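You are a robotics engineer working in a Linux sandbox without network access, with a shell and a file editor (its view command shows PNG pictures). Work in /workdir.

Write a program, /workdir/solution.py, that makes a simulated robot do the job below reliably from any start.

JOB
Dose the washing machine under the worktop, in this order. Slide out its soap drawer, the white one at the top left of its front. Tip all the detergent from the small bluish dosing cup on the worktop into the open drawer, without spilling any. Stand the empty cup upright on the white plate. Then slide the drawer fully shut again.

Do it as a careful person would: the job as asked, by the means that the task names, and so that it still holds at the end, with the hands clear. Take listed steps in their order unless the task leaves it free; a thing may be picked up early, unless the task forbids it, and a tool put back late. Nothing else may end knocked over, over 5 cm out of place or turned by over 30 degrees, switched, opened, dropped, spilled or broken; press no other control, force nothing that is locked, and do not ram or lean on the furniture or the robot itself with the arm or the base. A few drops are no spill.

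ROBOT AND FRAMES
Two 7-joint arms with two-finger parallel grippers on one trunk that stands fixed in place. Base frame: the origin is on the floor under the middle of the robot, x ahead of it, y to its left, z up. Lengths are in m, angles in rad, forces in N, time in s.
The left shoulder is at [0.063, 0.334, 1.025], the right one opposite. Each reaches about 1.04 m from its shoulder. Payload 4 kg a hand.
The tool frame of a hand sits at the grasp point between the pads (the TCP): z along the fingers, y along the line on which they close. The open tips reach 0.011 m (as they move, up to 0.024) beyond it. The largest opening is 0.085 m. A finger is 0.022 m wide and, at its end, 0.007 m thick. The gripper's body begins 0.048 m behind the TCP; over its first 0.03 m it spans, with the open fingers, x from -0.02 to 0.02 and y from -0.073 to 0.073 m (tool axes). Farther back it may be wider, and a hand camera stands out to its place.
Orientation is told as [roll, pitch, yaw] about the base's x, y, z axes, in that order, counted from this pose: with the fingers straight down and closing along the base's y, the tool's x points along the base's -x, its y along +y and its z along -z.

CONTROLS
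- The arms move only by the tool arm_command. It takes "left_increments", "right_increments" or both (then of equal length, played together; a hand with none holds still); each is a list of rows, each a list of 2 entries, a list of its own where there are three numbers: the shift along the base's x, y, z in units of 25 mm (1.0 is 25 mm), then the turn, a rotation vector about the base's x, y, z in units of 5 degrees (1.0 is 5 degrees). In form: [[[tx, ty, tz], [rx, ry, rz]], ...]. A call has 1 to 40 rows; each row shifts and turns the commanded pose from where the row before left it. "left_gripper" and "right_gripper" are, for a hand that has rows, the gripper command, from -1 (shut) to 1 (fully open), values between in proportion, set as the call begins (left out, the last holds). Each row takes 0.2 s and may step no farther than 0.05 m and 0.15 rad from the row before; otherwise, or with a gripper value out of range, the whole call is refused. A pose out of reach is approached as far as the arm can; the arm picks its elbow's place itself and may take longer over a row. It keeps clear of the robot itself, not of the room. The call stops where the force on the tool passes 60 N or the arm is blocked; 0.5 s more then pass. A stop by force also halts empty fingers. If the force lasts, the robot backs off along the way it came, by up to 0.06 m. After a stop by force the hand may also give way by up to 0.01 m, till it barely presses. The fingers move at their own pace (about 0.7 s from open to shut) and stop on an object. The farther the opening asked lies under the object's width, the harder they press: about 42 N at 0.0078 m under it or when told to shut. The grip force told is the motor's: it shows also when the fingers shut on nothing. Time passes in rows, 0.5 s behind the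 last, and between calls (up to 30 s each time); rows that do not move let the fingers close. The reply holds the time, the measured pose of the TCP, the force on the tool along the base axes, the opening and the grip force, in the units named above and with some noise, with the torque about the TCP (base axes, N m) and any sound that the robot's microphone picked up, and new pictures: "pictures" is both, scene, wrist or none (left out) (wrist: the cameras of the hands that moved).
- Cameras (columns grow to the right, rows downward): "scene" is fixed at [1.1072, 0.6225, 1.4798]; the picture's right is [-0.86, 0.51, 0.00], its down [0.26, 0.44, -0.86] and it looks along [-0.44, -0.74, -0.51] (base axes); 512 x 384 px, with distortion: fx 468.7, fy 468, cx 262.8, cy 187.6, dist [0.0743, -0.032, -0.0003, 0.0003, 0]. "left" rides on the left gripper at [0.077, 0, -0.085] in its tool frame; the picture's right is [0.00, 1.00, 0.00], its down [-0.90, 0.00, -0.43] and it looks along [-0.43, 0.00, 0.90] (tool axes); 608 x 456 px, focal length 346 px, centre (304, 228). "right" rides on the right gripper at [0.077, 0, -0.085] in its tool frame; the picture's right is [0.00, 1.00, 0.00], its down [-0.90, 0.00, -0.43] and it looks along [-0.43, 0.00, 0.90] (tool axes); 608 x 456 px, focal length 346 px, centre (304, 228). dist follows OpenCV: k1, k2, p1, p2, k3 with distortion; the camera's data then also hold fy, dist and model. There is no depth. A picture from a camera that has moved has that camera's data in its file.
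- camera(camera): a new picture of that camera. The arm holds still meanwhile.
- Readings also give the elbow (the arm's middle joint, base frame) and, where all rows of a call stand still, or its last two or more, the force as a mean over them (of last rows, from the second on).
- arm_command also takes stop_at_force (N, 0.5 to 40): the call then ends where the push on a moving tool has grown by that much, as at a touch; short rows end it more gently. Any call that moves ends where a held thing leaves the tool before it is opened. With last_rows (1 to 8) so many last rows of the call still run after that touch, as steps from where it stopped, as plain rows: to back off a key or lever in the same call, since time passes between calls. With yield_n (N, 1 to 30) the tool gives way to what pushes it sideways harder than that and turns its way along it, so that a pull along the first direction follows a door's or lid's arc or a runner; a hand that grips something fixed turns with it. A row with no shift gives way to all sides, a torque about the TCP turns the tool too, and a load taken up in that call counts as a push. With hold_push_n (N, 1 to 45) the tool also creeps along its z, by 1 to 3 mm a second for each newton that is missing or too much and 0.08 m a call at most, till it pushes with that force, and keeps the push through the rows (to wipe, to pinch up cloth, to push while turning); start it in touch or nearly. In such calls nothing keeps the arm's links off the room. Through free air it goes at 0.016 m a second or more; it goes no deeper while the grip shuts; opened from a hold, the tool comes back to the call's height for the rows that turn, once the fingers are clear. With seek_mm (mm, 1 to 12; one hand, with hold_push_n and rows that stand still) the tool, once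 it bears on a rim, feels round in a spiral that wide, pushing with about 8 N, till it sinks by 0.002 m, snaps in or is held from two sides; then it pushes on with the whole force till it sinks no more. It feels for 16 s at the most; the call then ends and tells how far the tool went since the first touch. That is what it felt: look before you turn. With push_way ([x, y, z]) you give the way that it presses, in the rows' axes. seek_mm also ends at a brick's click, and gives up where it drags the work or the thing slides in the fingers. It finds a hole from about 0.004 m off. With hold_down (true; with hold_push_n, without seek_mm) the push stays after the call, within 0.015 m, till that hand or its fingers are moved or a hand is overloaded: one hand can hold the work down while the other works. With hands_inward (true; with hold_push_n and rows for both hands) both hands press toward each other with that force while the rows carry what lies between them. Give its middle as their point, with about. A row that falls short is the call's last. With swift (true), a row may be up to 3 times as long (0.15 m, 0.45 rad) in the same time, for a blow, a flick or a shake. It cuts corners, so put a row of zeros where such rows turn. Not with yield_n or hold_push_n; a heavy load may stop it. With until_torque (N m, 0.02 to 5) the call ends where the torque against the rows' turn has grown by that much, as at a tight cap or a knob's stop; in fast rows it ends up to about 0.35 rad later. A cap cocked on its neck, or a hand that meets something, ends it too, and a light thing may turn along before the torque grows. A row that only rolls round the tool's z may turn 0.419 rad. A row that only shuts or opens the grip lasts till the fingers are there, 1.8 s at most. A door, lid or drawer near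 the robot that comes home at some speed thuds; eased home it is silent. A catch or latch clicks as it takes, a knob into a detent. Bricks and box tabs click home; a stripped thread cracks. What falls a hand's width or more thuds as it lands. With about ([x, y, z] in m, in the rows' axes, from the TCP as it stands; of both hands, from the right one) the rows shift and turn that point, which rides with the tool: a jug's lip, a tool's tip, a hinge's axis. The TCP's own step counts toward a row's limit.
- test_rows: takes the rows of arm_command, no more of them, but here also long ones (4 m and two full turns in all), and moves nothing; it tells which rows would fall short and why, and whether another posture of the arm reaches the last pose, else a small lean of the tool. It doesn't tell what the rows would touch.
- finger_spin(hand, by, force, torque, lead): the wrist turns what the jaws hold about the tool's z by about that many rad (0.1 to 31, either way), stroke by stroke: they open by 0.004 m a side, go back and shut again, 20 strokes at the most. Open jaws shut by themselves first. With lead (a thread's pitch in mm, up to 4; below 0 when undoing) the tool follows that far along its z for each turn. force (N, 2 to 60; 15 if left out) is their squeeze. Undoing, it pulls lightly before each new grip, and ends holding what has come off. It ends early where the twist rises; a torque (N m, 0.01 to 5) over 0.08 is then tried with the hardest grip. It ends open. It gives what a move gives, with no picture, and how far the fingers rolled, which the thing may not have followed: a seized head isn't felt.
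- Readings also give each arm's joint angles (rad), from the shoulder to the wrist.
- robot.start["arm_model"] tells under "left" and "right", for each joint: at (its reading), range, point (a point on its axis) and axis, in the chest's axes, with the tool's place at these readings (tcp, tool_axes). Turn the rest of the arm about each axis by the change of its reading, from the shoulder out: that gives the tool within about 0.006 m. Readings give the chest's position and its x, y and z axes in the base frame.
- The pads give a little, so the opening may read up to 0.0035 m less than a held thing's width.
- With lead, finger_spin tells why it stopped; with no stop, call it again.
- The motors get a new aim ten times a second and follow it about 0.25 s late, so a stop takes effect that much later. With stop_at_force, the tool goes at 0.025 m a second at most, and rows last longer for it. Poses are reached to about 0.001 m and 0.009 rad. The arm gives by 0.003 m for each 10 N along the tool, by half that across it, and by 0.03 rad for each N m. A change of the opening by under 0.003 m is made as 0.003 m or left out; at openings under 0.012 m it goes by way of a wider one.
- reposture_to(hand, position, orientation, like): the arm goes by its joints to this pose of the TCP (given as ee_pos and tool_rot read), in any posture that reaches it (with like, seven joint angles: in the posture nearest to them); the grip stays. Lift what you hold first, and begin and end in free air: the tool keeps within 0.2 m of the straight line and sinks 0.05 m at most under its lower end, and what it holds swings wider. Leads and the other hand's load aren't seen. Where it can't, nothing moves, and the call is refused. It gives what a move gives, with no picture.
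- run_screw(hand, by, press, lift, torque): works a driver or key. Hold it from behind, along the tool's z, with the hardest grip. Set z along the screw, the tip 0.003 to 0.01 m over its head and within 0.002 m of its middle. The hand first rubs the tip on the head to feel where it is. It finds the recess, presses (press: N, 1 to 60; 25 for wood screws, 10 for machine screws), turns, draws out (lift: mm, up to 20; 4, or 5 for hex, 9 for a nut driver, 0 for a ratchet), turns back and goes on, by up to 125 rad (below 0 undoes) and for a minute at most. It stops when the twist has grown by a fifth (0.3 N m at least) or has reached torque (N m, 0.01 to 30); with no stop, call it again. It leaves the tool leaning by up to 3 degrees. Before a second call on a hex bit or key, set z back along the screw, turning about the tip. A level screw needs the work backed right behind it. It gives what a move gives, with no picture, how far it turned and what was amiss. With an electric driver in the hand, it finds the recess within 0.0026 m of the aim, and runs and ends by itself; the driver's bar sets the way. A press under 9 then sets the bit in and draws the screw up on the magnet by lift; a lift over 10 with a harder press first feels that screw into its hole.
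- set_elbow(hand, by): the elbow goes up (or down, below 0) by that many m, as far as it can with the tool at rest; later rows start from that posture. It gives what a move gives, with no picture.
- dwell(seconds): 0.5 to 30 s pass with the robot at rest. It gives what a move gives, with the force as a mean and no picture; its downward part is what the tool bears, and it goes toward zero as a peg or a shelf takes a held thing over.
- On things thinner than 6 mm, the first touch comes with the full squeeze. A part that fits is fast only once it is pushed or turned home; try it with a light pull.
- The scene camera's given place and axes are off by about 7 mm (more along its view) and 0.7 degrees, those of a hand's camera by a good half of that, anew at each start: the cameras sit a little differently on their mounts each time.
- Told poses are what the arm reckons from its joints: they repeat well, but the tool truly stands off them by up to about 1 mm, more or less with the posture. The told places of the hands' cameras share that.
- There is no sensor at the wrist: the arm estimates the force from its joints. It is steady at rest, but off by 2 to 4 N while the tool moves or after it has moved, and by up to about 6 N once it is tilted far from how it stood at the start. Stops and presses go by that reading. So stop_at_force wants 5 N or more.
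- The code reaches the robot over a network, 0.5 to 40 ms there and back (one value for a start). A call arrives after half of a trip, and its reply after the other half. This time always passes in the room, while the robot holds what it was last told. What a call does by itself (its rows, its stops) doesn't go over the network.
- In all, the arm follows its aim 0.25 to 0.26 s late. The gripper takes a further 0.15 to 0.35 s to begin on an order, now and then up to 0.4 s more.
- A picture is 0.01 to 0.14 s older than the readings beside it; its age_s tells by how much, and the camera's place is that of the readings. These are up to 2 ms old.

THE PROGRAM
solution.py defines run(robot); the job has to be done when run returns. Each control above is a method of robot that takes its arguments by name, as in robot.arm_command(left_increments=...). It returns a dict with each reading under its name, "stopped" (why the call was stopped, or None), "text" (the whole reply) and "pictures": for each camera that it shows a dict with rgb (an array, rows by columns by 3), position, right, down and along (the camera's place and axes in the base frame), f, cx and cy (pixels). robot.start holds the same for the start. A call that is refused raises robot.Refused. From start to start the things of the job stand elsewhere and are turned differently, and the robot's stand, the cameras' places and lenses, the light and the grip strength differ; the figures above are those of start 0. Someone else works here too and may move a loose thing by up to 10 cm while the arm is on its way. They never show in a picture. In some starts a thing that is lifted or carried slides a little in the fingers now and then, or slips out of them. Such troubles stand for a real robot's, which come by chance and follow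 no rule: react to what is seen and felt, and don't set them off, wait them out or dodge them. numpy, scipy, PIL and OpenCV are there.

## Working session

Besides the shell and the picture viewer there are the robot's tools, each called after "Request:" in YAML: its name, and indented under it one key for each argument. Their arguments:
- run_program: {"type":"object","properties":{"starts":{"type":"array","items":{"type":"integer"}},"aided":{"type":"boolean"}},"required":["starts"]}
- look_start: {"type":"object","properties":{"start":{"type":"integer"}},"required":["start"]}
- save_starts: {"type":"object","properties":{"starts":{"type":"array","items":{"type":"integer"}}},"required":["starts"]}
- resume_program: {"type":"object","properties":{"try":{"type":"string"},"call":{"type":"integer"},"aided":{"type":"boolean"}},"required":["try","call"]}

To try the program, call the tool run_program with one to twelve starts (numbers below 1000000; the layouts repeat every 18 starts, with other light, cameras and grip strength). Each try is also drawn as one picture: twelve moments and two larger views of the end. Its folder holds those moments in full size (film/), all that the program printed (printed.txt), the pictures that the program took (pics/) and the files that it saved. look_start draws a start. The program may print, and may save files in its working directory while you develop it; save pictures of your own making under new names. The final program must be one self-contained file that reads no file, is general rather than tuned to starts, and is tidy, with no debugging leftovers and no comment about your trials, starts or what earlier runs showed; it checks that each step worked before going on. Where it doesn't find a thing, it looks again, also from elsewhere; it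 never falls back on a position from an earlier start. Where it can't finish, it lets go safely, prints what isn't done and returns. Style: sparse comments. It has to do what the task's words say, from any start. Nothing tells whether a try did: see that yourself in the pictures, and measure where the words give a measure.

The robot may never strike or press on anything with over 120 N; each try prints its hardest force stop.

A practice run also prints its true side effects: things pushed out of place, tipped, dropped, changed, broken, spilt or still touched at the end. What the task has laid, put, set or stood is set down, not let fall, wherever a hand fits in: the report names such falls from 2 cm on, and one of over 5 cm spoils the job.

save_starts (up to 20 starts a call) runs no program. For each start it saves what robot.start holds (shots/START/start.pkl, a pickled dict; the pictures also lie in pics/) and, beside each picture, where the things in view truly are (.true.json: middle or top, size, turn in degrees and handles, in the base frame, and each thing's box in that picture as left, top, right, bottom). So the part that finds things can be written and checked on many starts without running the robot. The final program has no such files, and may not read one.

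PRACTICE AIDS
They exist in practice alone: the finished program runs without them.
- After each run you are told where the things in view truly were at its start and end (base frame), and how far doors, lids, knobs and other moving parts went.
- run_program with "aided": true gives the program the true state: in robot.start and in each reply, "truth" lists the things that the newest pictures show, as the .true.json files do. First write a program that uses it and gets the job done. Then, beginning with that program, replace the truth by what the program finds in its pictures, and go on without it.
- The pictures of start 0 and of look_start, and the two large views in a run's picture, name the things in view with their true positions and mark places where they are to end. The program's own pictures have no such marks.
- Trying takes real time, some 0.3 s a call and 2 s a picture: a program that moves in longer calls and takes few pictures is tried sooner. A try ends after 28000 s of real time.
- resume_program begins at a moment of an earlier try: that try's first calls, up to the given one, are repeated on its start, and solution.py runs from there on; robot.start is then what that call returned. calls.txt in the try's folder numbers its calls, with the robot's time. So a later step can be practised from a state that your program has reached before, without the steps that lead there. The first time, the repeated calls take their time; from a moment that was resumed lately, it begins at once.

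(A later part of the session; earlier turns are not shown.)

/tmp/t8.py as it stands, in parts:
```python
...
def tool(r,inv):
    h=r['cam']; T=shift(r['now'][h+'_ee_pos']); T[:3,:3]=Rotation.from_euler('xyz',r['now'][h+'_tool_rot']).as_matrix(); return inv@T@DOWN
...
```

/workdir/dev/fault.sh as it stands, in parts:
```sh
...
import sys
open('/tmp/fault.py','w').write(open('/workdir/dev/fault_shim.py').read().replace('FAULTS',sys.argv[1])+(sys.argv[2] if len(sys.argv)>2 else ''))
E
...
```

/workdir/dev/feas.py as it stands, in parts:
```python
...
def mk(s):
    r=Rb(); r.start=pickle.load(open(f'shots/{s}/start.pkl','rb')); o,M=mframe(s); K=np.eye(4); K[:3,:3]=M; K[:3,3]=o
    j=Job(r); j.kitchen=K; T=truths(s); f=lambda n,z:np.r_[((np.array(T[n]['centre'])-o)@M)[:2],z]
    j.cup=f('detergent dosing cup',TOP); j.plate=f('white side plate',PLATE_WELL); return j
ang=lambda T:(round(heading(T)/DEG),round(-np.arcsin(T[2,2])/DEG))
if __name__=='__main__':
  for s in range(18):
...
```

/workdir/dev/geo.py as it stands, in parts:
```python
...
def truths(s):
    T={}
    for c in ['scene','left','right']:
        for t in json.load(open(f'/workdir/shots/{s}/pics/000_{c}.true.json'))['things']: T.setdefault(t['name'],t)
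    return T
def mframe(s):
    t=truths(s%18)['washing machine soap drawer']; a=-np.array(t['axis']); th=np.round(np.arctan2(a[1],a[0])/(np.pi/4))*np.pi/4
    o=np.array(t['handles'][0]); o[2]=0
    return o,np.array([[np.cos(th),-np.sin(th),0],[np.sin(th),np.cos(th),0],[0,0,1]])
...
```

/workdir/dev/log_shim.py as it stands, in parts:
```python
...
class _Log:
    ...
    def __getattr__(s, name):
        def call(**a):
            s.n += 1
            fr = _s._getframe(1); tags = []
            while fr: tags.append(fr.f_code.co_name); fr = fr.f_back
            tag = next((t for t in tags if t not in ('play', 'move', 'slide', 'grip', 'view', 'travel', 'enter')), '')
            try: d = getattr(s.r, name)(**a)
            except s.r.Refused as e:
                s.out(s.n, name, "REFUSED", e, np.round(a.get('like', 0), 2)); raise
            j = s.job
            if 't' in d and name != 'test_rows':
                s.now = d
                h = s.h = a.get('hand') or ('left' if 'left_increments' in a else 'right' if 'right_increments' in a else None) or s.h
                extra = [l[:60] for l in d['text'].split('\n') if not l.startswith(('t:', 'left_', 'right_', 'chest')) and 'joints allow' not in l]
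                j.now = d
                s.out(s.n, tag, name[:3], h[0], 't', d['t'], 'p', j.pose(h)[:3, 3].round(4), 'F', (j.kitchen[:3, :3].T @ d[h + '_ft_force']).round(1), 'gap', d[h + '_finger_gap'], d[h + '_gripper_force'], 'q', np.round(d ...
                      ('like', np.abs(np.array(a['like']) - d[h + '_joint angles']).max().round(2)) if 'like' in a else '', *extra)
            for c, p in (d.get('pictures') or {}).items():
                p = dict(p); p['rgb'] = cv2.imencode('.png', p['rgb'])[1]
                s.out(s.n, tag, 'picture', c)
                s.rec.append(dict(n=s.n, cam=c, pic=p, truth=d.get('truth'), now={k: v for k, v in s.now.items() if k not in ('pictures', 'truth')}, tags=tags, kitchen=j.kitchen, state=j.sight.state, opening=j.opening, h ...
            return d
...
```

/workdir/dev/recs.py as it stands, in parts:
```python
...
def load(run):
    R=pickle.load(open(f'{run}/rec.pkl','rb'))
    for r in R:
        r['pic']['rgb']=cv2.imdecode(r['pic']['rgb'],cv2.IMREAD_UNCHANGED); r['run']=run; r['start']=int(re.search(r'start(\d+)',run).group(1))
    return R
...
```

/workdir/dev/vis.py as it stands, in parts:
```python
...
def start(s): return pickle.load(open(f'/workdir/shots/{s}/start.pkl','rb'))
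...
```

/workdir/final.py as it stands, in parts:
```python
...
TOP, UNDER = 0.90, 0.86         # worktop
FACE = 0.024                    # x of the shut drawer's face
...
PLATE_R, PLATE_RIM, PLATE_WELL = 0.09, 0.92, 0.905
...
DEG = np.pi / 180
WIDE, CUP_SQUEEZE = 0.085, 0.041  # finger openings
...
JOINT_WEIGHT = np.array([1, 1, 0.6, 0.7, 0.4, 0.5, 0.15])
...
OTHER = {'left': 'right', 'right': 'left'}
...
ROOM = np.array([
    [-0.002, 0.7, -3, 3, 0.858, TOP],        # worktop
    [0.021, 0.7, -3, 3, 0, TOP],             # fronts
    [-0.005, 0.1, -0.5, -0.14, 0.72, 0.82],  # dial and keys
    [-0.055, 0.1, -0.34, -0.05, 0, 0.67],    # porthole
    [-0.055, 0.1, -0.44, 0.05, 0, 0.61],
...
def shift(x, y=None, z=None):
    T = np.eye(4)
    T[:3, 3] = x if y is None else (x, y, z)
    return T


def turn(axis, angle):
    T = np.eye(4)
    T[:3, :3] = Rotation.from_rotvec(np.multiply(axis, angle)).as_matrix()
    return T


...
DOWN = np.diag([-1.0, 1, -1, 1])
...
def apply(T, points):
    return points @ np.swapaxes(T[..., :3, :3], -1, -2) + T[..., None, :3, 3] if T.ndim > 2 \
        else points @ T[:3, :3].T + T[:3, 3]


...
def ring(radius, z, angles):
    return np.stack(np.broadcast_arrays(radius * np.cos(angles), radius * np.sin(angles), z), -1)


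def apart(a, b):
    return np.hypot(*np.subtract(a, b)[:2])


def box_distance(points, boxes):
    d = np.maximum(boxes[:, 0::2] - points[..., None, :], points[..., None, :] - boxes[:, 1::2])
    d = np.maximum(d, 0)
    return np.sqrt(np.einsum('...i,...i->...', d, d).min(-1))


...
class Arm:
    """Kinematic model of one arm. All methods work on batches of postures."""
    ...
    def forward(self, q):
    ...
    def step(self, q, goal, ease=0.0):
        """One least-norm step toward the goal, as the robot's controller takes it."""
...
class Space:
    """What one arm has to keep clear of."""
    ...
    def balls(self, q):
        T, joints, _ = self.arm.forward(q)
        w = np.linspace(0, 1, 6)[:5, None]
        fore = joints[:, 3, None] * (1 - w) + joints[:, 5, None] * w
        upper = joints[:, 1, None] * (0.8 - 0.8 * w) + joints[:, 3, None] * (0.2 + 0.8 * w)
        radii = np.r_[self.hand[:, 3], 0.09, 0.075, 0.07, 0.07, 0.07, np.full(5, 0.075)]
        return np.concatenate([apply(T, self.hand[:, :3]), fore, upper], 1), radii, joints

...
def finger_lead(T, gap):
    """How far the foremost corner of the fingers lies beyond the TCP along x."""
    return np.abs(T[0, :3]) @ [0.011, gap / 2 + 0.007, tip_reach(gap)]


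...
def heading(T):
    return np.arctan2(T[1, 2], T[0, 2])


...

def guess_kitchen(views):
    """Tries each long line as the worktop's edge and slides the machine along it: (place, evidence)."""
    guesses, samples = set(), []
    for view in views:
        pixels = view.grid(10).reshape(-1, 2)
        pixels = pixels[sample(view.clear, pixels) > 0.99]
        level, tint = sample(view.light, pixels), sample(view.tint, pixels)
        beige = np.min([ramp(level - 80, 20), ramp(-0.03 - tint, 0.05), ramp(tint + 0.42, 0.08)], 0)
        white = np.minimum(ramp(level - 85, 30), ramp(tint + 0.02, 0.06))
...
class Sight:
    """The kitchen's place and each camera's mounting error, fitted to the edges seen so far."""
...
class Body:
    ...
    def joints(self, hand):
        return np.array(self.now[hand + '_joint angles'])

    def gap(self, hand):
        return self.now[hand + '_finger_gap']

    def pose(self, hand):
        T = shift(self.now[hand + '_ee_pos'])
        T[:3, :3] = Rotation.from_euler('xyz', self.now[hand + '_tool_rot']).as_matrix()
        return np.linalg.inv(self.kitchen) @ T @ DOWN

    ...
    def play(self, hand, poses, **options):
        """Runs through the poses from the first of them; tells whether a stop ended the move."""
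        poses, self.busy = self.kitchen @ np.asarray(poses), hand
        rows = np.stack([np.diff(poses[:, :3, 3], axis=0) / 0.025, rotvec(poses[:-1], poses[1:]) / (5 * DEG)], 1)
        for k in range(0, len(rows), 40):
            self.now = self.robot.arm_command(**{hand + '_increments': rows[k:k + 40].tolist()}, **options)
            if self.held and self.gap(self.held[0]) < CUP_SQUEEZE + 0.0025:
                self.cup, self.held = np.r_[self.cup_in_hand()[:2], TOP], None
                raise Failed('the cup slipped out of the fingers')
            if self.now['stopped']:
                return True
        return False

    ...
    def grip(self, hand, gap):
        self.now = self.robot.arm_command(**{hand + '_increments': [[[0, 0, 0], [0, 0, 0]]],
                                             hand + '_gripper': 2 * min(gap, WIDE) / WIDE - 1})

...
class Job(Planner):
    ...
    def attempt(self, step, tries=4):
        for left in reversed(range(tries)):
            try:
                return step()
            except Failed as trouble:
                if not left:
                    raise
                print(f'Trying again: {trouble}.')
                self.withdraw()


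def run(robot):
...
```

```bash
cd /workdir && cat > dev/sim.py <<'EOF'
"""Kinematic stand-in for the robot: runs the planning and the step logic on made-up layouts."""
import os; os.environ['OMP_NUM_THREADS']=os.environ['OPENBLAS_NUM_THREADS']='1'
import sys,pickle,time,io,contextlib; sys.path.insert(0,'/workdir/dev')
from geo import mframe,truths
exec(open('/workdir/final.py').read())
np.set_printoptions(precision=2,suppress=True,linewidth=200,legacy='1.25')
class Fake:
    class Refused(Exception): pass
    def __init__(s,k,K,cup,plate):
        s.start=pickle.load(open(f'/workdir/shots/{k}/start.pkl','rb')); s.K,s.cup,s.plate=K,cup,plate; s.inv=np.linalg.inv(K)
        s.arms={h:Arm(s.start,h) for h in OTHER}; s.q={h:np.array(s.start[h+'_joint angles']) for h in OTHER}
        s.gap={h:WIDE for h in OTHER}; s.cmd={h:s.fk(h) for h in OTHER}; s.start.update(s.reply()); s.minarm=s.minroom=1; s.nrep=0; s.short=0; s.way=0; s.opening=0; s.hold=None; s.log=[]
    def fk(s,h): return s.arms[h].forward(s.q[h][None])[0][0]
    def reply(s,stopped=None):
        d=dict(stopped=stopped,text='')
        for h in OTHER:
            T=s.fk(h)@DOWN; d.update({h+'_ee_pos':T[:3,3],h+'_tool_rot':Rotation.from_matrix(T[:3,:3]).as_euler('xyz'),h+'_joint angles':s.q[h].copy(),h+'_finger_gap':s.gap[h]})
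        return d
    def watch(s,h,q):
        a=Space(s.arms[h],s.K,ROOM,[],s.gap[h],pads=False); b=Space(s.arms[OTHER[h]],s.K,ROOM,[],s.gap[OTHER[h]])
        A,ra,_=a.balls(q); B,rb,_=b.balls(s.q[OTHER[h]][None])
        d=(np.linalg.norm(A[:,:,None]-B[0],axis=-1)-ra[:,None]-rb).min(); r=(box_distance(apply(s.inv,A),ROOM)-ra).min()
        if d<s.minarm: s.minarm=d; s.minarm_at=s.where()
        if r<s.minroom: s.minroom=r; s.minroom_at=s.where()
    def where(s):
        fr=sys._getframe(1); t=[]
        while fr: t.append(fr.f_code.co_name); fr=fr.f_back
        return '/'.join(x for x in t if hasattr(Job,x) and x not in ('play','move','slide','attempt','travel','enter'))
    def reposture_to(s,hand,position,orientation,like):
        T=shift(position); T[:3,:3]=Rotation.from_euler('xyz',orientation).as_matrix(); T=T@DOWN; q=np.array(like)[None]
        for _ in range(8): q,m=s.arms[hand].step(q,T[None])
        Q=np.linspace(s.q[hand],q[0],12); s.watch(hand,Q); s.way+=np.abs(q[0]-s.q[hand])@JOINT_WEIGHT; s.q[hand]=q[0]; s.cmd[hand]=T; s.nrep+=1; s.log.append((s.where(),hand,'rep',q[0])); return s.reply()
    def dwell(s,seconds): return s.reply()
    def follow(s,h,rows,q,T):
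        for t,r in rows:
            if np.linalg.norm(t)*0.025>0.05 or np.linalg.norm(r)*5*DEG>0.15: raise s.Refused('row too long')
            T=T.copy(); T[:3,3]+=np.array(t)*0.025; T[:3,:3]=Rotation.from_rotvec(np.array(r)*5*DEG).as_matrix()@T[:3,:3]
            for _ in range(4): q,m=s.arms[h].step(q,T[None],0.03)
            yield q,T,m[0]
    def test_rows(s,**a):
        h='left' if 'left_increments' in a else 'right'
        ok=all(m<0.004 for _,_,m in s.follow(h,a[h+'_increments'],s.q[h][None],s.cmd[h]))
        return dict(text='every row is in reach' if ok else 'falls short')
    def arm_command(s,stop_at_force=None,**a):
        h='left' if 'left_increments' in a else 'right'; rows=a[h+'_increments']; assert len(rows)<=40
        if h+'_gripper' in a:
            g=(a[h+'_gripper']+1)/2*WIDE; P=s.inv@s.fk(h)
            if g<0.045 and apart(P[:3,3],s.cup)<0.015 and P[2,3]<0.95: g=0.052; s.hold=h,np.linalg.inv(P)@shift(s.cup)
            elif s.hold and s.hold[0]==h: s.hold=None
            if g==0 and P[2,3]<0.775: g=0.029
            s.gap[h]=g
        stopped=None; Q=[]
        for q,T,m in s.follow(h,rows,s.q[h][None],s.cmd[h]):
            s.q[h]=q[0]; s.cmd[h]=T; Q.append(q[0]); P=s.inv@T
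            if s.hold and s.hold[0]==h: s.cup=(P@s.hold[1])[:3,3]
            if m>0.004: s.short+=1; s.cmd[h]=s.fk(h); break
            if stop_at_force and stop_at_force<15:
                if s.hold and s.cup[2]<=(PLATE_WELL if apart(s.cup,s.plate)<0.05 else TOP) or not s.hold and P[0,3]+finger_lead(P,s.gap[h])>=FACE: stopped='force'; break
        s.watch(h,np.array(Q)); s.log.append((s.where(),h,'arm',s.q[h],(s.inv@s.fk(h))[:3,3])); return s.reply(stopped)
class V:
    def __init__(s,name): s.name=name
class SimJob(Job):
    def view(s,name,picture=None):
        v=V(name); f=s.robot
        if name!='scene':
            P=f.inv@f.fk(name); v.tool=P
            for thing in ('cup','plate'):
                if thing in f.moves and apart(P[:3,3],getattr(f,thing))<0.16 and P[2,3]>0.92 and (thing=='plate')==bool(s.held): setattr(f,thing,getattr(f,thing)+f.moves.pop(thing))
        return v
    def sees(s,v,p):
        if v.name=='scene': return s.robot.rng.random()<0.6 or s.cup is None or s.plate is None
        C=v.tool@shift(0.077,0,-0.085)@turn(Y,-0.445); d=apply(np.linalg.inv(C),p); return d[2]>0 and abs(d[1]/d[2])<0.8 and abs(d[0]/d[2])<0.62
    def spot_cup(s,v,exact=False):
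        if not s.sees(v,s.robot.cup+0.03*Z) or (v.name=='scene' and not s.full): return False
        s.cup=s.robot.cup+(s.robot.bias if v.name=='scene' else 0); return True
    def spot_plate(s,v):
        if not s.sees(v,s.robot.plate+(0 if v.name=='scene' else ring(0.03,0,heading(v.tool)))): return False
        s.plate=s.robot.plate+(s.robot.bias if v.name=='scene' else 0); return True
    def measure_level(s): return None
def layout(seed,mode):
    rng=np.random.default_rng(seed); k=seed%18; o,M=mframe(k); K=np.eye(4); K[:3,:3]=M; K[:3,3]=o; T=truths(k)
    f=lambda n,z:np.r_[((np.array(T[n]['centre'])-o)@M)[:2],z]; cup,plate=f('detergent dosing cup',TOP),f('white side plate',PLATE_WELL)
    F=Fake(k,K,cup,plate); F.rng=rng; F.moves={}; F.bias=np.r_[rng.normal(0,0.015,2),0]
    reach=lambda p:min(apart(apply(K,p),a.shoulder) for a in F.arms.values())
    while mode:
        dc,dp=[ring(0.1*rng.random()**0.5,0,rng.uniform(0,6.28)) for _ in range(2)]
        if mode==2: dc,dp=(dc,0*dp) if rng.random()<0.5 else (0*dc,dp)
        c,p=cup+dc,plate+dp
        if 0.04<c[0]<0.36 and c[1]>-0.38 and 0.095<p[0]<0.34 and apart(c,p)>0.17 and reach(c)<0.98 and reach(p)<max(1.0,reach(plate)+1e-6):
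            if mode==1: F.cup,F.plate=c,p
            else: F.moves=dict(cup=dc,plate=dp)
            break
    return F
def one(a):
    seed,mode=a; F=layout(seed,mode); g=globals(); K=F.K; mv=dict(F.moves); c0,p0=F.cup,F.plate
    place=[*K[:2,3],np.arctan2(K[1,0],K[0,0])]
    g['guess_kitchen']=lambda v:(place+F.rng.normal(0,[0.005,0.005,0.01]),100)
    def add(s,v,r): s.state[:3]=place; return 10
    Sight.add=add; Sight.fit=lambda s,x:None; Sight.camera=lambda s,v,state=None:None; g['Job']=SimJob
    out=io.StringIO(); t=time.time()
    with contextlib.redirect_stdout(out):
        try: run(F)
        except Exception as e:
            import traceback; print('CRASH',traceback.format_exc()[-600:])
    return dict(seed=seed,out=out.getvalue().replace('\n',' '),arm=F.minarm,arm_at=F.minarm_at,room=F.minroom,room_at=F.minroom_at,rep=F.nrep,way=F.way,short=F.short,t=time.time()-t,off=apart(F.cup,F.plate),c=c0[:2],p=p0[:2],mv={k:v[:2] for k,v in mv.items() if v.any()},log=F.log)
if __name__=='__main__':
    from multiprocessing import Pool
    mode,a,b=map(int,sys.argv[1:4]); R=Pool(2).map(one,[(s,mode) for s in range(a,b)],1)
    for r in R:
        if r['out']!='Done. ' or r['arm']<0.02 or r['room']<0.002 or r['way']>22 or r['short']:
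            print(r['seed'],f"L{r['seed']%18}",r['c'],r['p'],r['mv'],f"arm {r['arm']:.3f} {r['arm_at']} room {r['room']:.3f} {r['room_at']} way {r['way']:.0f} short {r['short']}",r['out'].replace('Trying again: ','TA ').replace('Done. ','OK'))
    print('done',sum('Done.' in r['out'] for r in R),'/',len(R),'clean',sum(r['out']=='Done. ' for r in R),'way',np.mean([r['way'] for r in R]).round(1),'rep',np.mean([r['rep'] for r in R]).round(1),'time',np.mean([r['t'] for r in R]).round(1),'max',max(r['t'] for r in R))
    if b-a==1:
        for l in R[0]['log']: print(*l)
EOF
time python dev/sim.py 1 0 54
```

```text
0 L0 [ 0.25 -0.01] [0.29 0.24] {} arm 0.059 shut_drawer/__init__/__init__ room -0.019 look_at/survey/__init__/__init__ way 13 short 0 OK
1 L1 [ 0.16 -0.19] [ 0.28 -0.03] {} arm -0.042 grip/let_go/stand_cup/__init__/__init__ room -0.034 look_at/survey/__init__/__init__ way 14 short 0 OK
4 L4 [ 0.19 -0.21] [0.16 0.11] {} arm 0.066 open_drawer/__init__/__init__ room 0.018 take_cup/pick_cup/dose/__init__/__init__ way 23 short 0 OK
7 L7 [ 0.22 -0.16] [0.24 0.1 ] {} arm 0.076 shut_drawer/__init__/__init__ room -0.024 look_at/survey/__init__/__init__ way 22 short 0 OK
8 L8 [ 0.05 -0.3 ] [0.11 0.24] {} arm -0.020 pour/dose/__init__/__init__ room 0.008 look_at/survey/__init__/__init__ way 12 short 0 OK
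18 L0 [0.3  0.09] [0.13 0.23] {} arm 0.002 shut_drawer/__init__/__init__ room -0.019 look_at/survey/__init__/__init__ way 17 short 0 OK
19 L1 [ 0.06 -0.23] [ 0.27 -0.03] {} arm -0.038 grip/let_go/stand_cup/__init__/__init__ room -0.034 look_at/survey/__init__/__init__ way 14 short 0 OK
22 L4 [ 0.26 -0.25] [0.22 0.17] {} arm 0.066 shut_drawer/__init__/__init__ room 0.025 touch/shut_drawer/__init__/__init__ way 33 short 0 OK
25 L7 [ 0.17 -0.21] [0.21 0.15] {} arm 0.012 shut_drawer/__init__/__init__ room -0.024 look_at/survey/__init__/__init__ way 17 short 0 OK
26 L8 [ 0.09 -0.28] [0.23 0.16] {} arm 0.043 make_room/pick_cup/dose/__init__/__init__ room 0.008 look_at/survey/__init__/__init__ way 23 short 0 OK
27 L9 [ 0.27 -0.01] [0.25 0.35] {} arm 0.083 make_room/pick_cup/dose/__init__/__init__ room 0.018 take_cup/pick_cup/dose/__init__/__init__ way 27 short 0 OK
34 L16 [ 0.05 -0.34] [ 0.12 -0.13] {} arm -0.008 make_room/shut_drawer/__init__/__init__ room 0.032 grip/let_go/stand_cup/__init__/__init__ way 20 short 0 OK
36 L0 [0.21 0.09] [0.3  0.24] {} arm 0.059 shut_drawer/__init__/__init__ room -0.019 look_at/survey/__init__/__init__ way 21 short 0 OK
37 L1 [ 0.12 -0.2 ] [ 0.27 -0.04] {} arm 0.075 look_at/survey/__init__/__init__ room -0.034 look_at/survey/__init__/__init__ way 24 short 0 OK
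40 L4 [ 0.24 -0.16] [0.14 0.1 ] {} arm 0.075 shut_drawer/__init__/__init__ room 0.018 take_cup/pick_cup/dose/__init__/__init__ way 26 short 0 OK
43 L7 [ 0.21 -0.26] [0.22 0.22] {} arm 0.066 make_room/pick_cup/dose/__init__/__init__ room -0.024 look_at/survey/__init__/__init__ way 22 short 0 OK
44 L8 [ 0.1  -0.26] [0.21 0.15] {} arm -0.005 pour/dose/__init__/__init__ room 0.008 look_at/survey/__init__/__init__ way 14 short 0 OK
done 54 / 54 clean 54 way 16.9 rep 17.7 time 9.7 max 21.30155110359192
real	4m24.584s
user	8m27.454s
sys	0m5.694s
```

```bash
cd /workdir && wc -l src/*.py && cat dev/build.sh && cat src/a_head.py src/b_arm.py
```

```text
  152 src/a_head.py
  161 src/b_arm.py
   84 src/c_plan.py
  262 src/d_vision.py
  312 src/e_job.py
  312 src/f_steps.py
 1283 total
cd /workdir; cat src/a_head.py src/b_arm.py src/c_plan.py src/d_vision.py src/e_job.py src/f_steps.py > final.py
if [ "$1" = final ]; then cp final.py solution.py; else cat final.py dev/log_shim.py $1 > solution.py; fi
python -m pyflakes final.py 2>/dev/null; python -c "import solution"; wc -l final.py
"""Dose the washing machine: open the soap drawer, pour, stand the cup on the plate, shut the drawer.

Kitchen frame: origin on the floor under the shut drawer's handle, x into the machine, y to its
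left, z up. Only the shapes of things are given here; their places come from the pictures.
"""
import contextlib
import itertools

import cv2
import numpy as np
from scipy.optimize import least_squares
from scipy.spatial.transform import Rotation

TOP, UNDER = 0.90, 0.86         # worktop
FACE = 0.024                    # x of the shut drawer's face
HANDLE_Z, HANDLE_THICK = 0.7535, 0.023
DRAWER_TOP, PULL = 0.822, 0.18
BAY_Y, BAY_FRONT = 0.04, 0.046  # main wash compartment
CUP_FOOT, CUP_RIM, CUP_H = 0.0245, 0.028, 0.06
PLATE_R, PLATE_RIM, PLATE_WELL = 0.09, 0.92, 0.905
PORTHOLE = -0.187, 0.442, 0.235  # y, z, radius

DEG = np.pi / 180
WIDE, CUP_SQUEEZE = 0.085, 0.041  # finger openings
GRASP_H, CARRY_Z = 0.034, TOP + 0.045
POUR_LEAD, FULL_TILT = 0.012, 120 * DEG
HEADINGS = np.arange(-120, 121, 15) * DEG
JOINT_WEIGHT = np.array([1, 1, 0.6, 0.7, 0.4, 0.5, 0.15])
CAMERAS = ['scene', 'left', 'right']
OTHER = {'left': 'right', 'right': 'left'}

# Edges of the kitchen: their ends, and how a picture changes toward their left.
EDGES = [
    ((0.006, -0.48, TOP), (0.006, 0.65, TOP), 'any'),              # worktop
    ((0.006, -0.48, UNDER), (0.006, 0.65, UNDER), 'bluer'),
    ((0.028, 0.108, 0.82), (0.028, 0.108, 0.5), 'lighter'),        # machine's side
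    ((0.026, -0.1075, 0.815), (0.026, -0.1075, 0.74), 'seam'),
    ((0.026, -0.09, 0.727), (0.026, -0.48, 0.727), 'seam'),
    ((FACE, -0.31, 0.785), (FACE, -0.31, 0.805), 'lighter'),       # display
    ((FACE, -0.45, 0.781), (FACE, -0.315, 0.781), 'lighter'),
]

# Boxes as x0, x1, y0, y1, z0, z1.
ROOM = np.array([
    [-0.002, 0.7, -3, 3, 0.858, TOP],        # worktop
    [0.021, 0.7, -3, 3, 0, TOP],             # fronts
    [-0.005, 0.1, -0.5, -0.14, 0.72, 0.82],  # dial and keys
    [-0.055, 0.1, -0.34, -0.05, 0, 0.67],    # porthole
    [-0.055, 0.1, -0.44, 0.05, 0, 0.61],
    [-0.13, 0.1, -0.48, -0.36, 0, 0.58],     # its handle
    [-0.305, 0.1, 0.113, 0.72, 0, 0.775],    # dishwasher door
    [0.0, 0.7, -3, -0.49, 0, 2.5],           # oven tower
    [-0.05, 0.7, -3, -0.53, 0, 2.5],         # its handles
    [-0.05, 0.7, 1.13, 3, 0, 2.5],           # tall cupboard
    [0.22, 0.7, -3, 3, 1.44, 2.5],           # wall cabinets
    [0.40, 0.7, 0.22, 1.2, 0, 1.5],          # plants and tap
    [0.57, 0.7, -3, 3, 0, 2.5],              # wall
    [-3, 3, -3, 3, 1.8, 2.5],                # unseen: overhead
    [-3, -1.25, -3, 3, 0, 2.5],              # unseen: far side of the room
])
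TRUNK = np.array([[-0.10, 0.175, -0.47, 0.47, 0, 0.745], [-0.09, -0.02, -0.035, 0.035, 0, 2.0]])

# Balls (x, y, z, radius) that cover a hand behind its fingers, in the tool frame.
HAND = np.array([
    [0, 0, -0.072, 0.026], [0, 0.052, -0.08, 0.018], [0, -0.052, -0.08, 0.018],
    [-0.035, 0, -0.1, 0.023], [0.084, 0, -0.102, 0.024], [0, 0, -0.115, 0.04], [0, 0, -0.15, 0.04],
    [0.06, 0.028, -0.157, 0.026], [0.06, -0.028, -0.157, 0.026],
    [0, 0, -0.19, 0.045], [0, 0, -0.23, 0.048], [0, 0, -0.27, 0.058], [0, 0, -0.31, 0.068],
])


class Failed(Exception):
    """A step cannot be finished."""


def shift(x, y=None, z=None):
    T = np.eye(4)
    T[:3, 3] = x if y is None else (x, y, z)
    return T


def turn(axis, angle):
    T = np.eye(4)
    T[:3, :3] = Rotation.from_rotvec(np.multiply(axis, angle)).as_matrix()
    return T


X, Y, Z = np.eye(3)
DOWN = np.diag([-1.0, 1, -1, 1])


def aim(yaw, pitch, roll=0.0):
    """Fingers toward yaw and pitch below level; with no roll the camera is on top."""
    return turn(Z, yaw) @ turn(Y, pitch + np.pi / 2) @ turn(Z, np.pi + roll)


def apply(T, points):
    return points @ np.swapaxes(T[..., :3, :3], -1, -2) + T[..., None, :3, 3] if T.ndim > 2 \
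        else points @ T[:3, :3].T + T[:3, 3]


def rotvec(A, B):
    """The turn from pose A to pose B, in the outer axes."""
    R = B[..., :3, :3] @ np.swapaxes(A[..., :3, :3], -1, -2)
    return Rotation.from_matrix(R.reshape(-1, 3, 3)).as_rotvec().reshape(R.shape[:-1])


def between(A, B, parts):
    """Poses at the given parts of the straight way from A to B."""
    parts = np.asarray(parts)[:, None]
    T = np.tile(np.eye(4), (len(parts), 1, 1))
    T[:, :3, :3] = Rotation.from_rotvec(parts * rotvec(A, B)).as_matrix() @ A[:3, :3]
    T[:, :3, 3] = A[:3, 3] + parts * (B[:3, 3] - A[:3, 3])
    return T


def line(A, B, n):
    return between(A, B, np.arange(1, n + 1) / n)


def ring(radius, z, angles):
    return np.stack(np.broadcast_arrays(radius * np.cos(angles), radius * np.sin(angles), z), -1)


def apart(a, b):
    return np.hypot(*np.subtract(a, b)[:2])


def box_distance(points, boxes):
    d = np.maximum(boxes[:, 0::2] - points[..., None, :], points[..., None, :] - boxes[:, 1::2])
    d = np.maximum(d, 0)
    return np.sqrt(np.einsum('...i,...i->...', d, d).min(-1))


def rod_distance(points, a, b):
    d, ab = points - a, b - a
    t = np.clip((d * ab).sum(-1) / (ab * ab).sum(-1), 0, 1)
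    return np.linalg.norm(d - t[..., None] * ab, axis=-1)


def tip_reach(gap):
    """How far the finger tips stand beyond the TCP."""
    return 0.024 - 0.013 * (gap / WIDE) ** 2.2


def hand_balls(gap):
    """The hand's balls; the first four are the pads."""
    y = gap / 2
    fingers = [[0, s * y0, z, r] for y0, z, r in [
        (y + 0.004, tip_reach(gap) - 0.01, 0.012), (y + 0.005, -0.012, 0.013),
        (y + 0.013, -0.038, 0.02), (0.046 + 0.12 * gap, -0.06, 0.018)] for s in (1, -1)]
    return np.vstack([fingers, HAND])


class Arm:
    """Kinematic model of one arm. All methods work on batches of postures."""

    def __init__(self, start, name):
        model = start['arm_model'][name]
        axes, origin = np.array(start['chest axes']).T, np.array(start['chest position'])
        self.name = name
        self.at = np.array(model['at'])
        self.low, self.high = np.array(model['range']).T
        self.points = np.array(model['point']) @ axes.T + origin
        self.axes = np.array(model['axis']) @ axes.T
        self.axes /= np.linalg.norm(self.axes, axis=1)[:, None]
        self.skew = np.array([np.cross(np.eye(3), a) for a in self.axes])
        self.tcp = axes @ model['tcp'] + origin
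        self.tool = Rotation.from_matrix(axes @ np.array(model['tool_axes']).T).as_matrix()
        self.shoulder = np.array([*self.points[0, :2], self.points[1, 2]])

    def forward(self, q):
        n, d = len(q), (q - self.at)[:, :, None, None]
        turns = np.eye(3) + np.sin(d) * self.skew + (1 - np.cos(d)) * (self.skew @ self.skew)
        R, t = np.tile(np.eye(3), (n, 1, 1)), np.zeros((n, 3))
        points, axes = np.empty((n, 7, 3)), np.empty((n, 7, 3))
        for j in range(7):
            points[:, j], axes[:, j] = R @ self.points[j] + t, R @ self.axes[j]
            R = R @ turns[:, j]
            t = points[:, j] - R @ self.points[j]
        T = np.tile(np.eye(4), (n, 1, 1))
        T[:, :3, :3], T[:, :3, 3] = R @ self.tool, R @ self.tcp + t
        return T, points, axes

    def step(self, q, goal, ease=0.0):
        """One least-norm step toward the goal, as the robot's controller takes it."""
        T, points, axes = self.forward(q)
        miss = np.hstack([goal[:, :3, 3] - T[:, :3, 3], 0.3 * rotvec(T, goal)])
        Jt = np.concatenate([np.cross(axes, T[:, None, :3, 3] - points), 0.3 * axes], 2)
        J = Jt.transpose(0, 2, 1)
        away = ease * (np.clip(q, self.low + 0.35, self.high - 0.35) - q)[..., None]
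        dq = (away + Jt @ np.linalg.solve(J @ Jt + 1e-4 * np.eye(6), miss[..., None] - J @ away))[..., 0]
        dq *= (0.5 / np.maximum(np.abs(dq).max(1), 0.5))[:, None]
        return np.clip(q + dq, self.low, self.high), np.linalg.norm(miss, axis=1)

    def postures(self, goals, near, tries):
        """Different postures that reach the goals: (index of the goal, posture)."""
        wrists = apply(goals, np.array([[0, 0, -0.31]]))[:, 0] - self.shoulder
        span = np.linalg.norm(wrists, axis=1)
        index = np.repeat(np.flatnonzero((span > 0.25) & (span < 0.73)), tries)
        if not len(index):
            return index, np.empty((0, 7))
        rng = np.random.default_rng(0)
        q = rng.uniform([-0.9, -0.3, -1.5, 0.8, -2.6, -1.6, -2.6], [0.9, 1.4, 1.5, 2.0, 2.6, 1.6, 2.6],
                        (len(index), 7))
        q[:, 0] += np.sign(self.axes[0, 2]) * np.arctan2(wrists[index, 1], wrists[index, 0])
        q[::tries] = near
        for k in range(24):
            q, miss = self.step(q, goals[index], 0.5 * (k < 21))
        keep = np.flatnonzero(miss < 1e-3)
        _, first = np.unique(np.c_[index[keep], np.round(q[keep] / 0.4)], axis=0, return_index=True)
        return index[keep[first]], q[keep[first]]

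    def slack(self, q):
        return np.minimum(q - self.low, self.high - q).min(1)


class Space:
    """What one arm has to keep clear of."""

    def __init__(self, arm, kitchen, boxes, rods, gap=WIDE, pads=True, held=None):
        self.arm, self.into_kitchen, self.boxes, self.rods = arm, np.linalg.inv(kitchen), boxes, rods
        self.hand = hand_balls(gap)[0 if pads else 4:]
        if held is not None:
            self.hand = np.vstack([self.hand, [*held[:3, 3] + held[:3, 2] * CUP_H / 2, 0.03]])

    def balls(self, q):
        T, joints, _ = self.arm.forward(q)
        w = np.linspace(0, 1, 6)[:5, None]
        fore = joints[:, 3, None] * (1 - w) + joints[:, 5, None] * w
        upper = joints[:, 1, None] * (0.8 - 0.8 * w) + joints[:, 3, None] * (0.2 + 0.8 * w)
        radii = np.r_[self.hand[:, 3], 0.09, 0.075, 0.07, 0.07, 0.07, np.full(5, 0.075)]
        return np.concatenate([apply(T, self.hand[:, :3]), fore, upper], 1), radii, joints

    def clearance(self, q):
        balls, radii, joints = self.balls(q)
        n = len(self.hand)
        d = np.minimum(box_distance(apply(self.into_kitchen, balls), self.boxes),
                       box_distance(balls, TRUNK) - 0.015)
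        for a, b, r in self.rods:
            d = np.minimum(d, rod_distance(balls, a, b) - r)
        shoulder = self.arm.shoulder
        d[:, :-5] = np.minimum(d[:, :-5], rod_distance(balls[:, :-5], shoulder - 0.3 * Z, shoulder) - 0.07)
        d[:, :n] = np.minimum(d[:, :n], rod_distance(balls[:, :n], shoulder, joints[:, 3, None]) - 0.07)
        return (d - radii).min(1)

    def strain(self, q):
        """Zero for an easy posture, growing near limits and obstacles, infinite if unusable."""
        slack, room = self.arm.slack(q), self.clearance(q)
        cost = (np.maximum(0.4 - slack, 0) / 0.15) ** 2 + (np.maximum(0.015 - room, 0) / 0.012) ** 2
        return np.where((slack < 0.1) | (room < 0.003), np.inf, cost)

    def trace(self, q, paths):
        """Follow one path of poses from each posture; gives the last postures and the worst strain."""
        q, worst = q.copy(), np.zeros(len(q))
        for k in range(paths.shape[1]):
            live = np.flatnonzero(np.isfinite(worst))
            if not len(live):
                break
            new = q[live]
            for _ in range(3):
                new, miss = self.arm.step(new, paths[live, k], 0.1)
            swing = np.abs(new - q[live]).max(1)
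            cost = self.strain(new) + (np.maximum(swing - 0.3, 0) / 0.15) ** 2
            worst[live] = np.where(miss < 0.002, np.maximum(worst[live], cost), np.inf)
            q[live] = new
        return q, worst

    def route(self, start, goal):
        """Corners of a free way in joint space, or None."""
        ends = np.array([start, goal])
        room = self.clearance(ends)

        def free(a, b):
            q = np.linspace(a, b, int(np.abs(b - a).max() / 0.05) + 2)
            away = np.abs(q[:, None] - ends)[..., :6].max(2)
            need = np.minimum((room - 0.004 + 0.04 * away).min(1), 0.03)
            return (self.clearance(q) > need).all()

        if free(start, goal):
            return [goal]
        rng = np.random.default_rng(0)
        trees = [[(start, None)], [(goal, None)]]

        def grow(tree, target):
            i = int(np.argmin([np.abs(q - target) @ JOINT_WEIGHT for q, _ in tree]))
            for _ in range(8):
                q = tree[i][0]
                part = 0.5 / max(np.abs(target - q).max(), 0.5)
                if not free(q, q + part * (target - q)):
                    return i, False
                tree.append((q + part * (target - q), i))
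                i = len(tree) - 1
                if part == 1:
                    return i, True
            return i, False

        def branch(tree, i):
            return [] if i is None else branch(tree, tree[i][1]) + [tree[i][0]]

        for k in range(300):
            target = start + rng.random() * (goal - start) + rng.normal(0, 0.35 + k / 300, 7)
            target = np.clip(target, self.arm.low + 0.3, self.arm.high - 0.3)
            i, _ = grow(trees[k % 2], target)
            j, met = grow(trees[1 - k % 2], trees[k % 2][i][0])
            if met:
                i, j = (j, i) if k % 2 else (i, j)
                way, corners, i = branch(trees[0], i) + branch(trees[1], j)[::-1], [], 0
                while i < len(way) - 1:
                    i = next(j for j in range(len(way) - 1, i, -1) if j == i + 1 or free(way[i], way[j]))
                    corners.append(way[i])
                return corners
        return None
```

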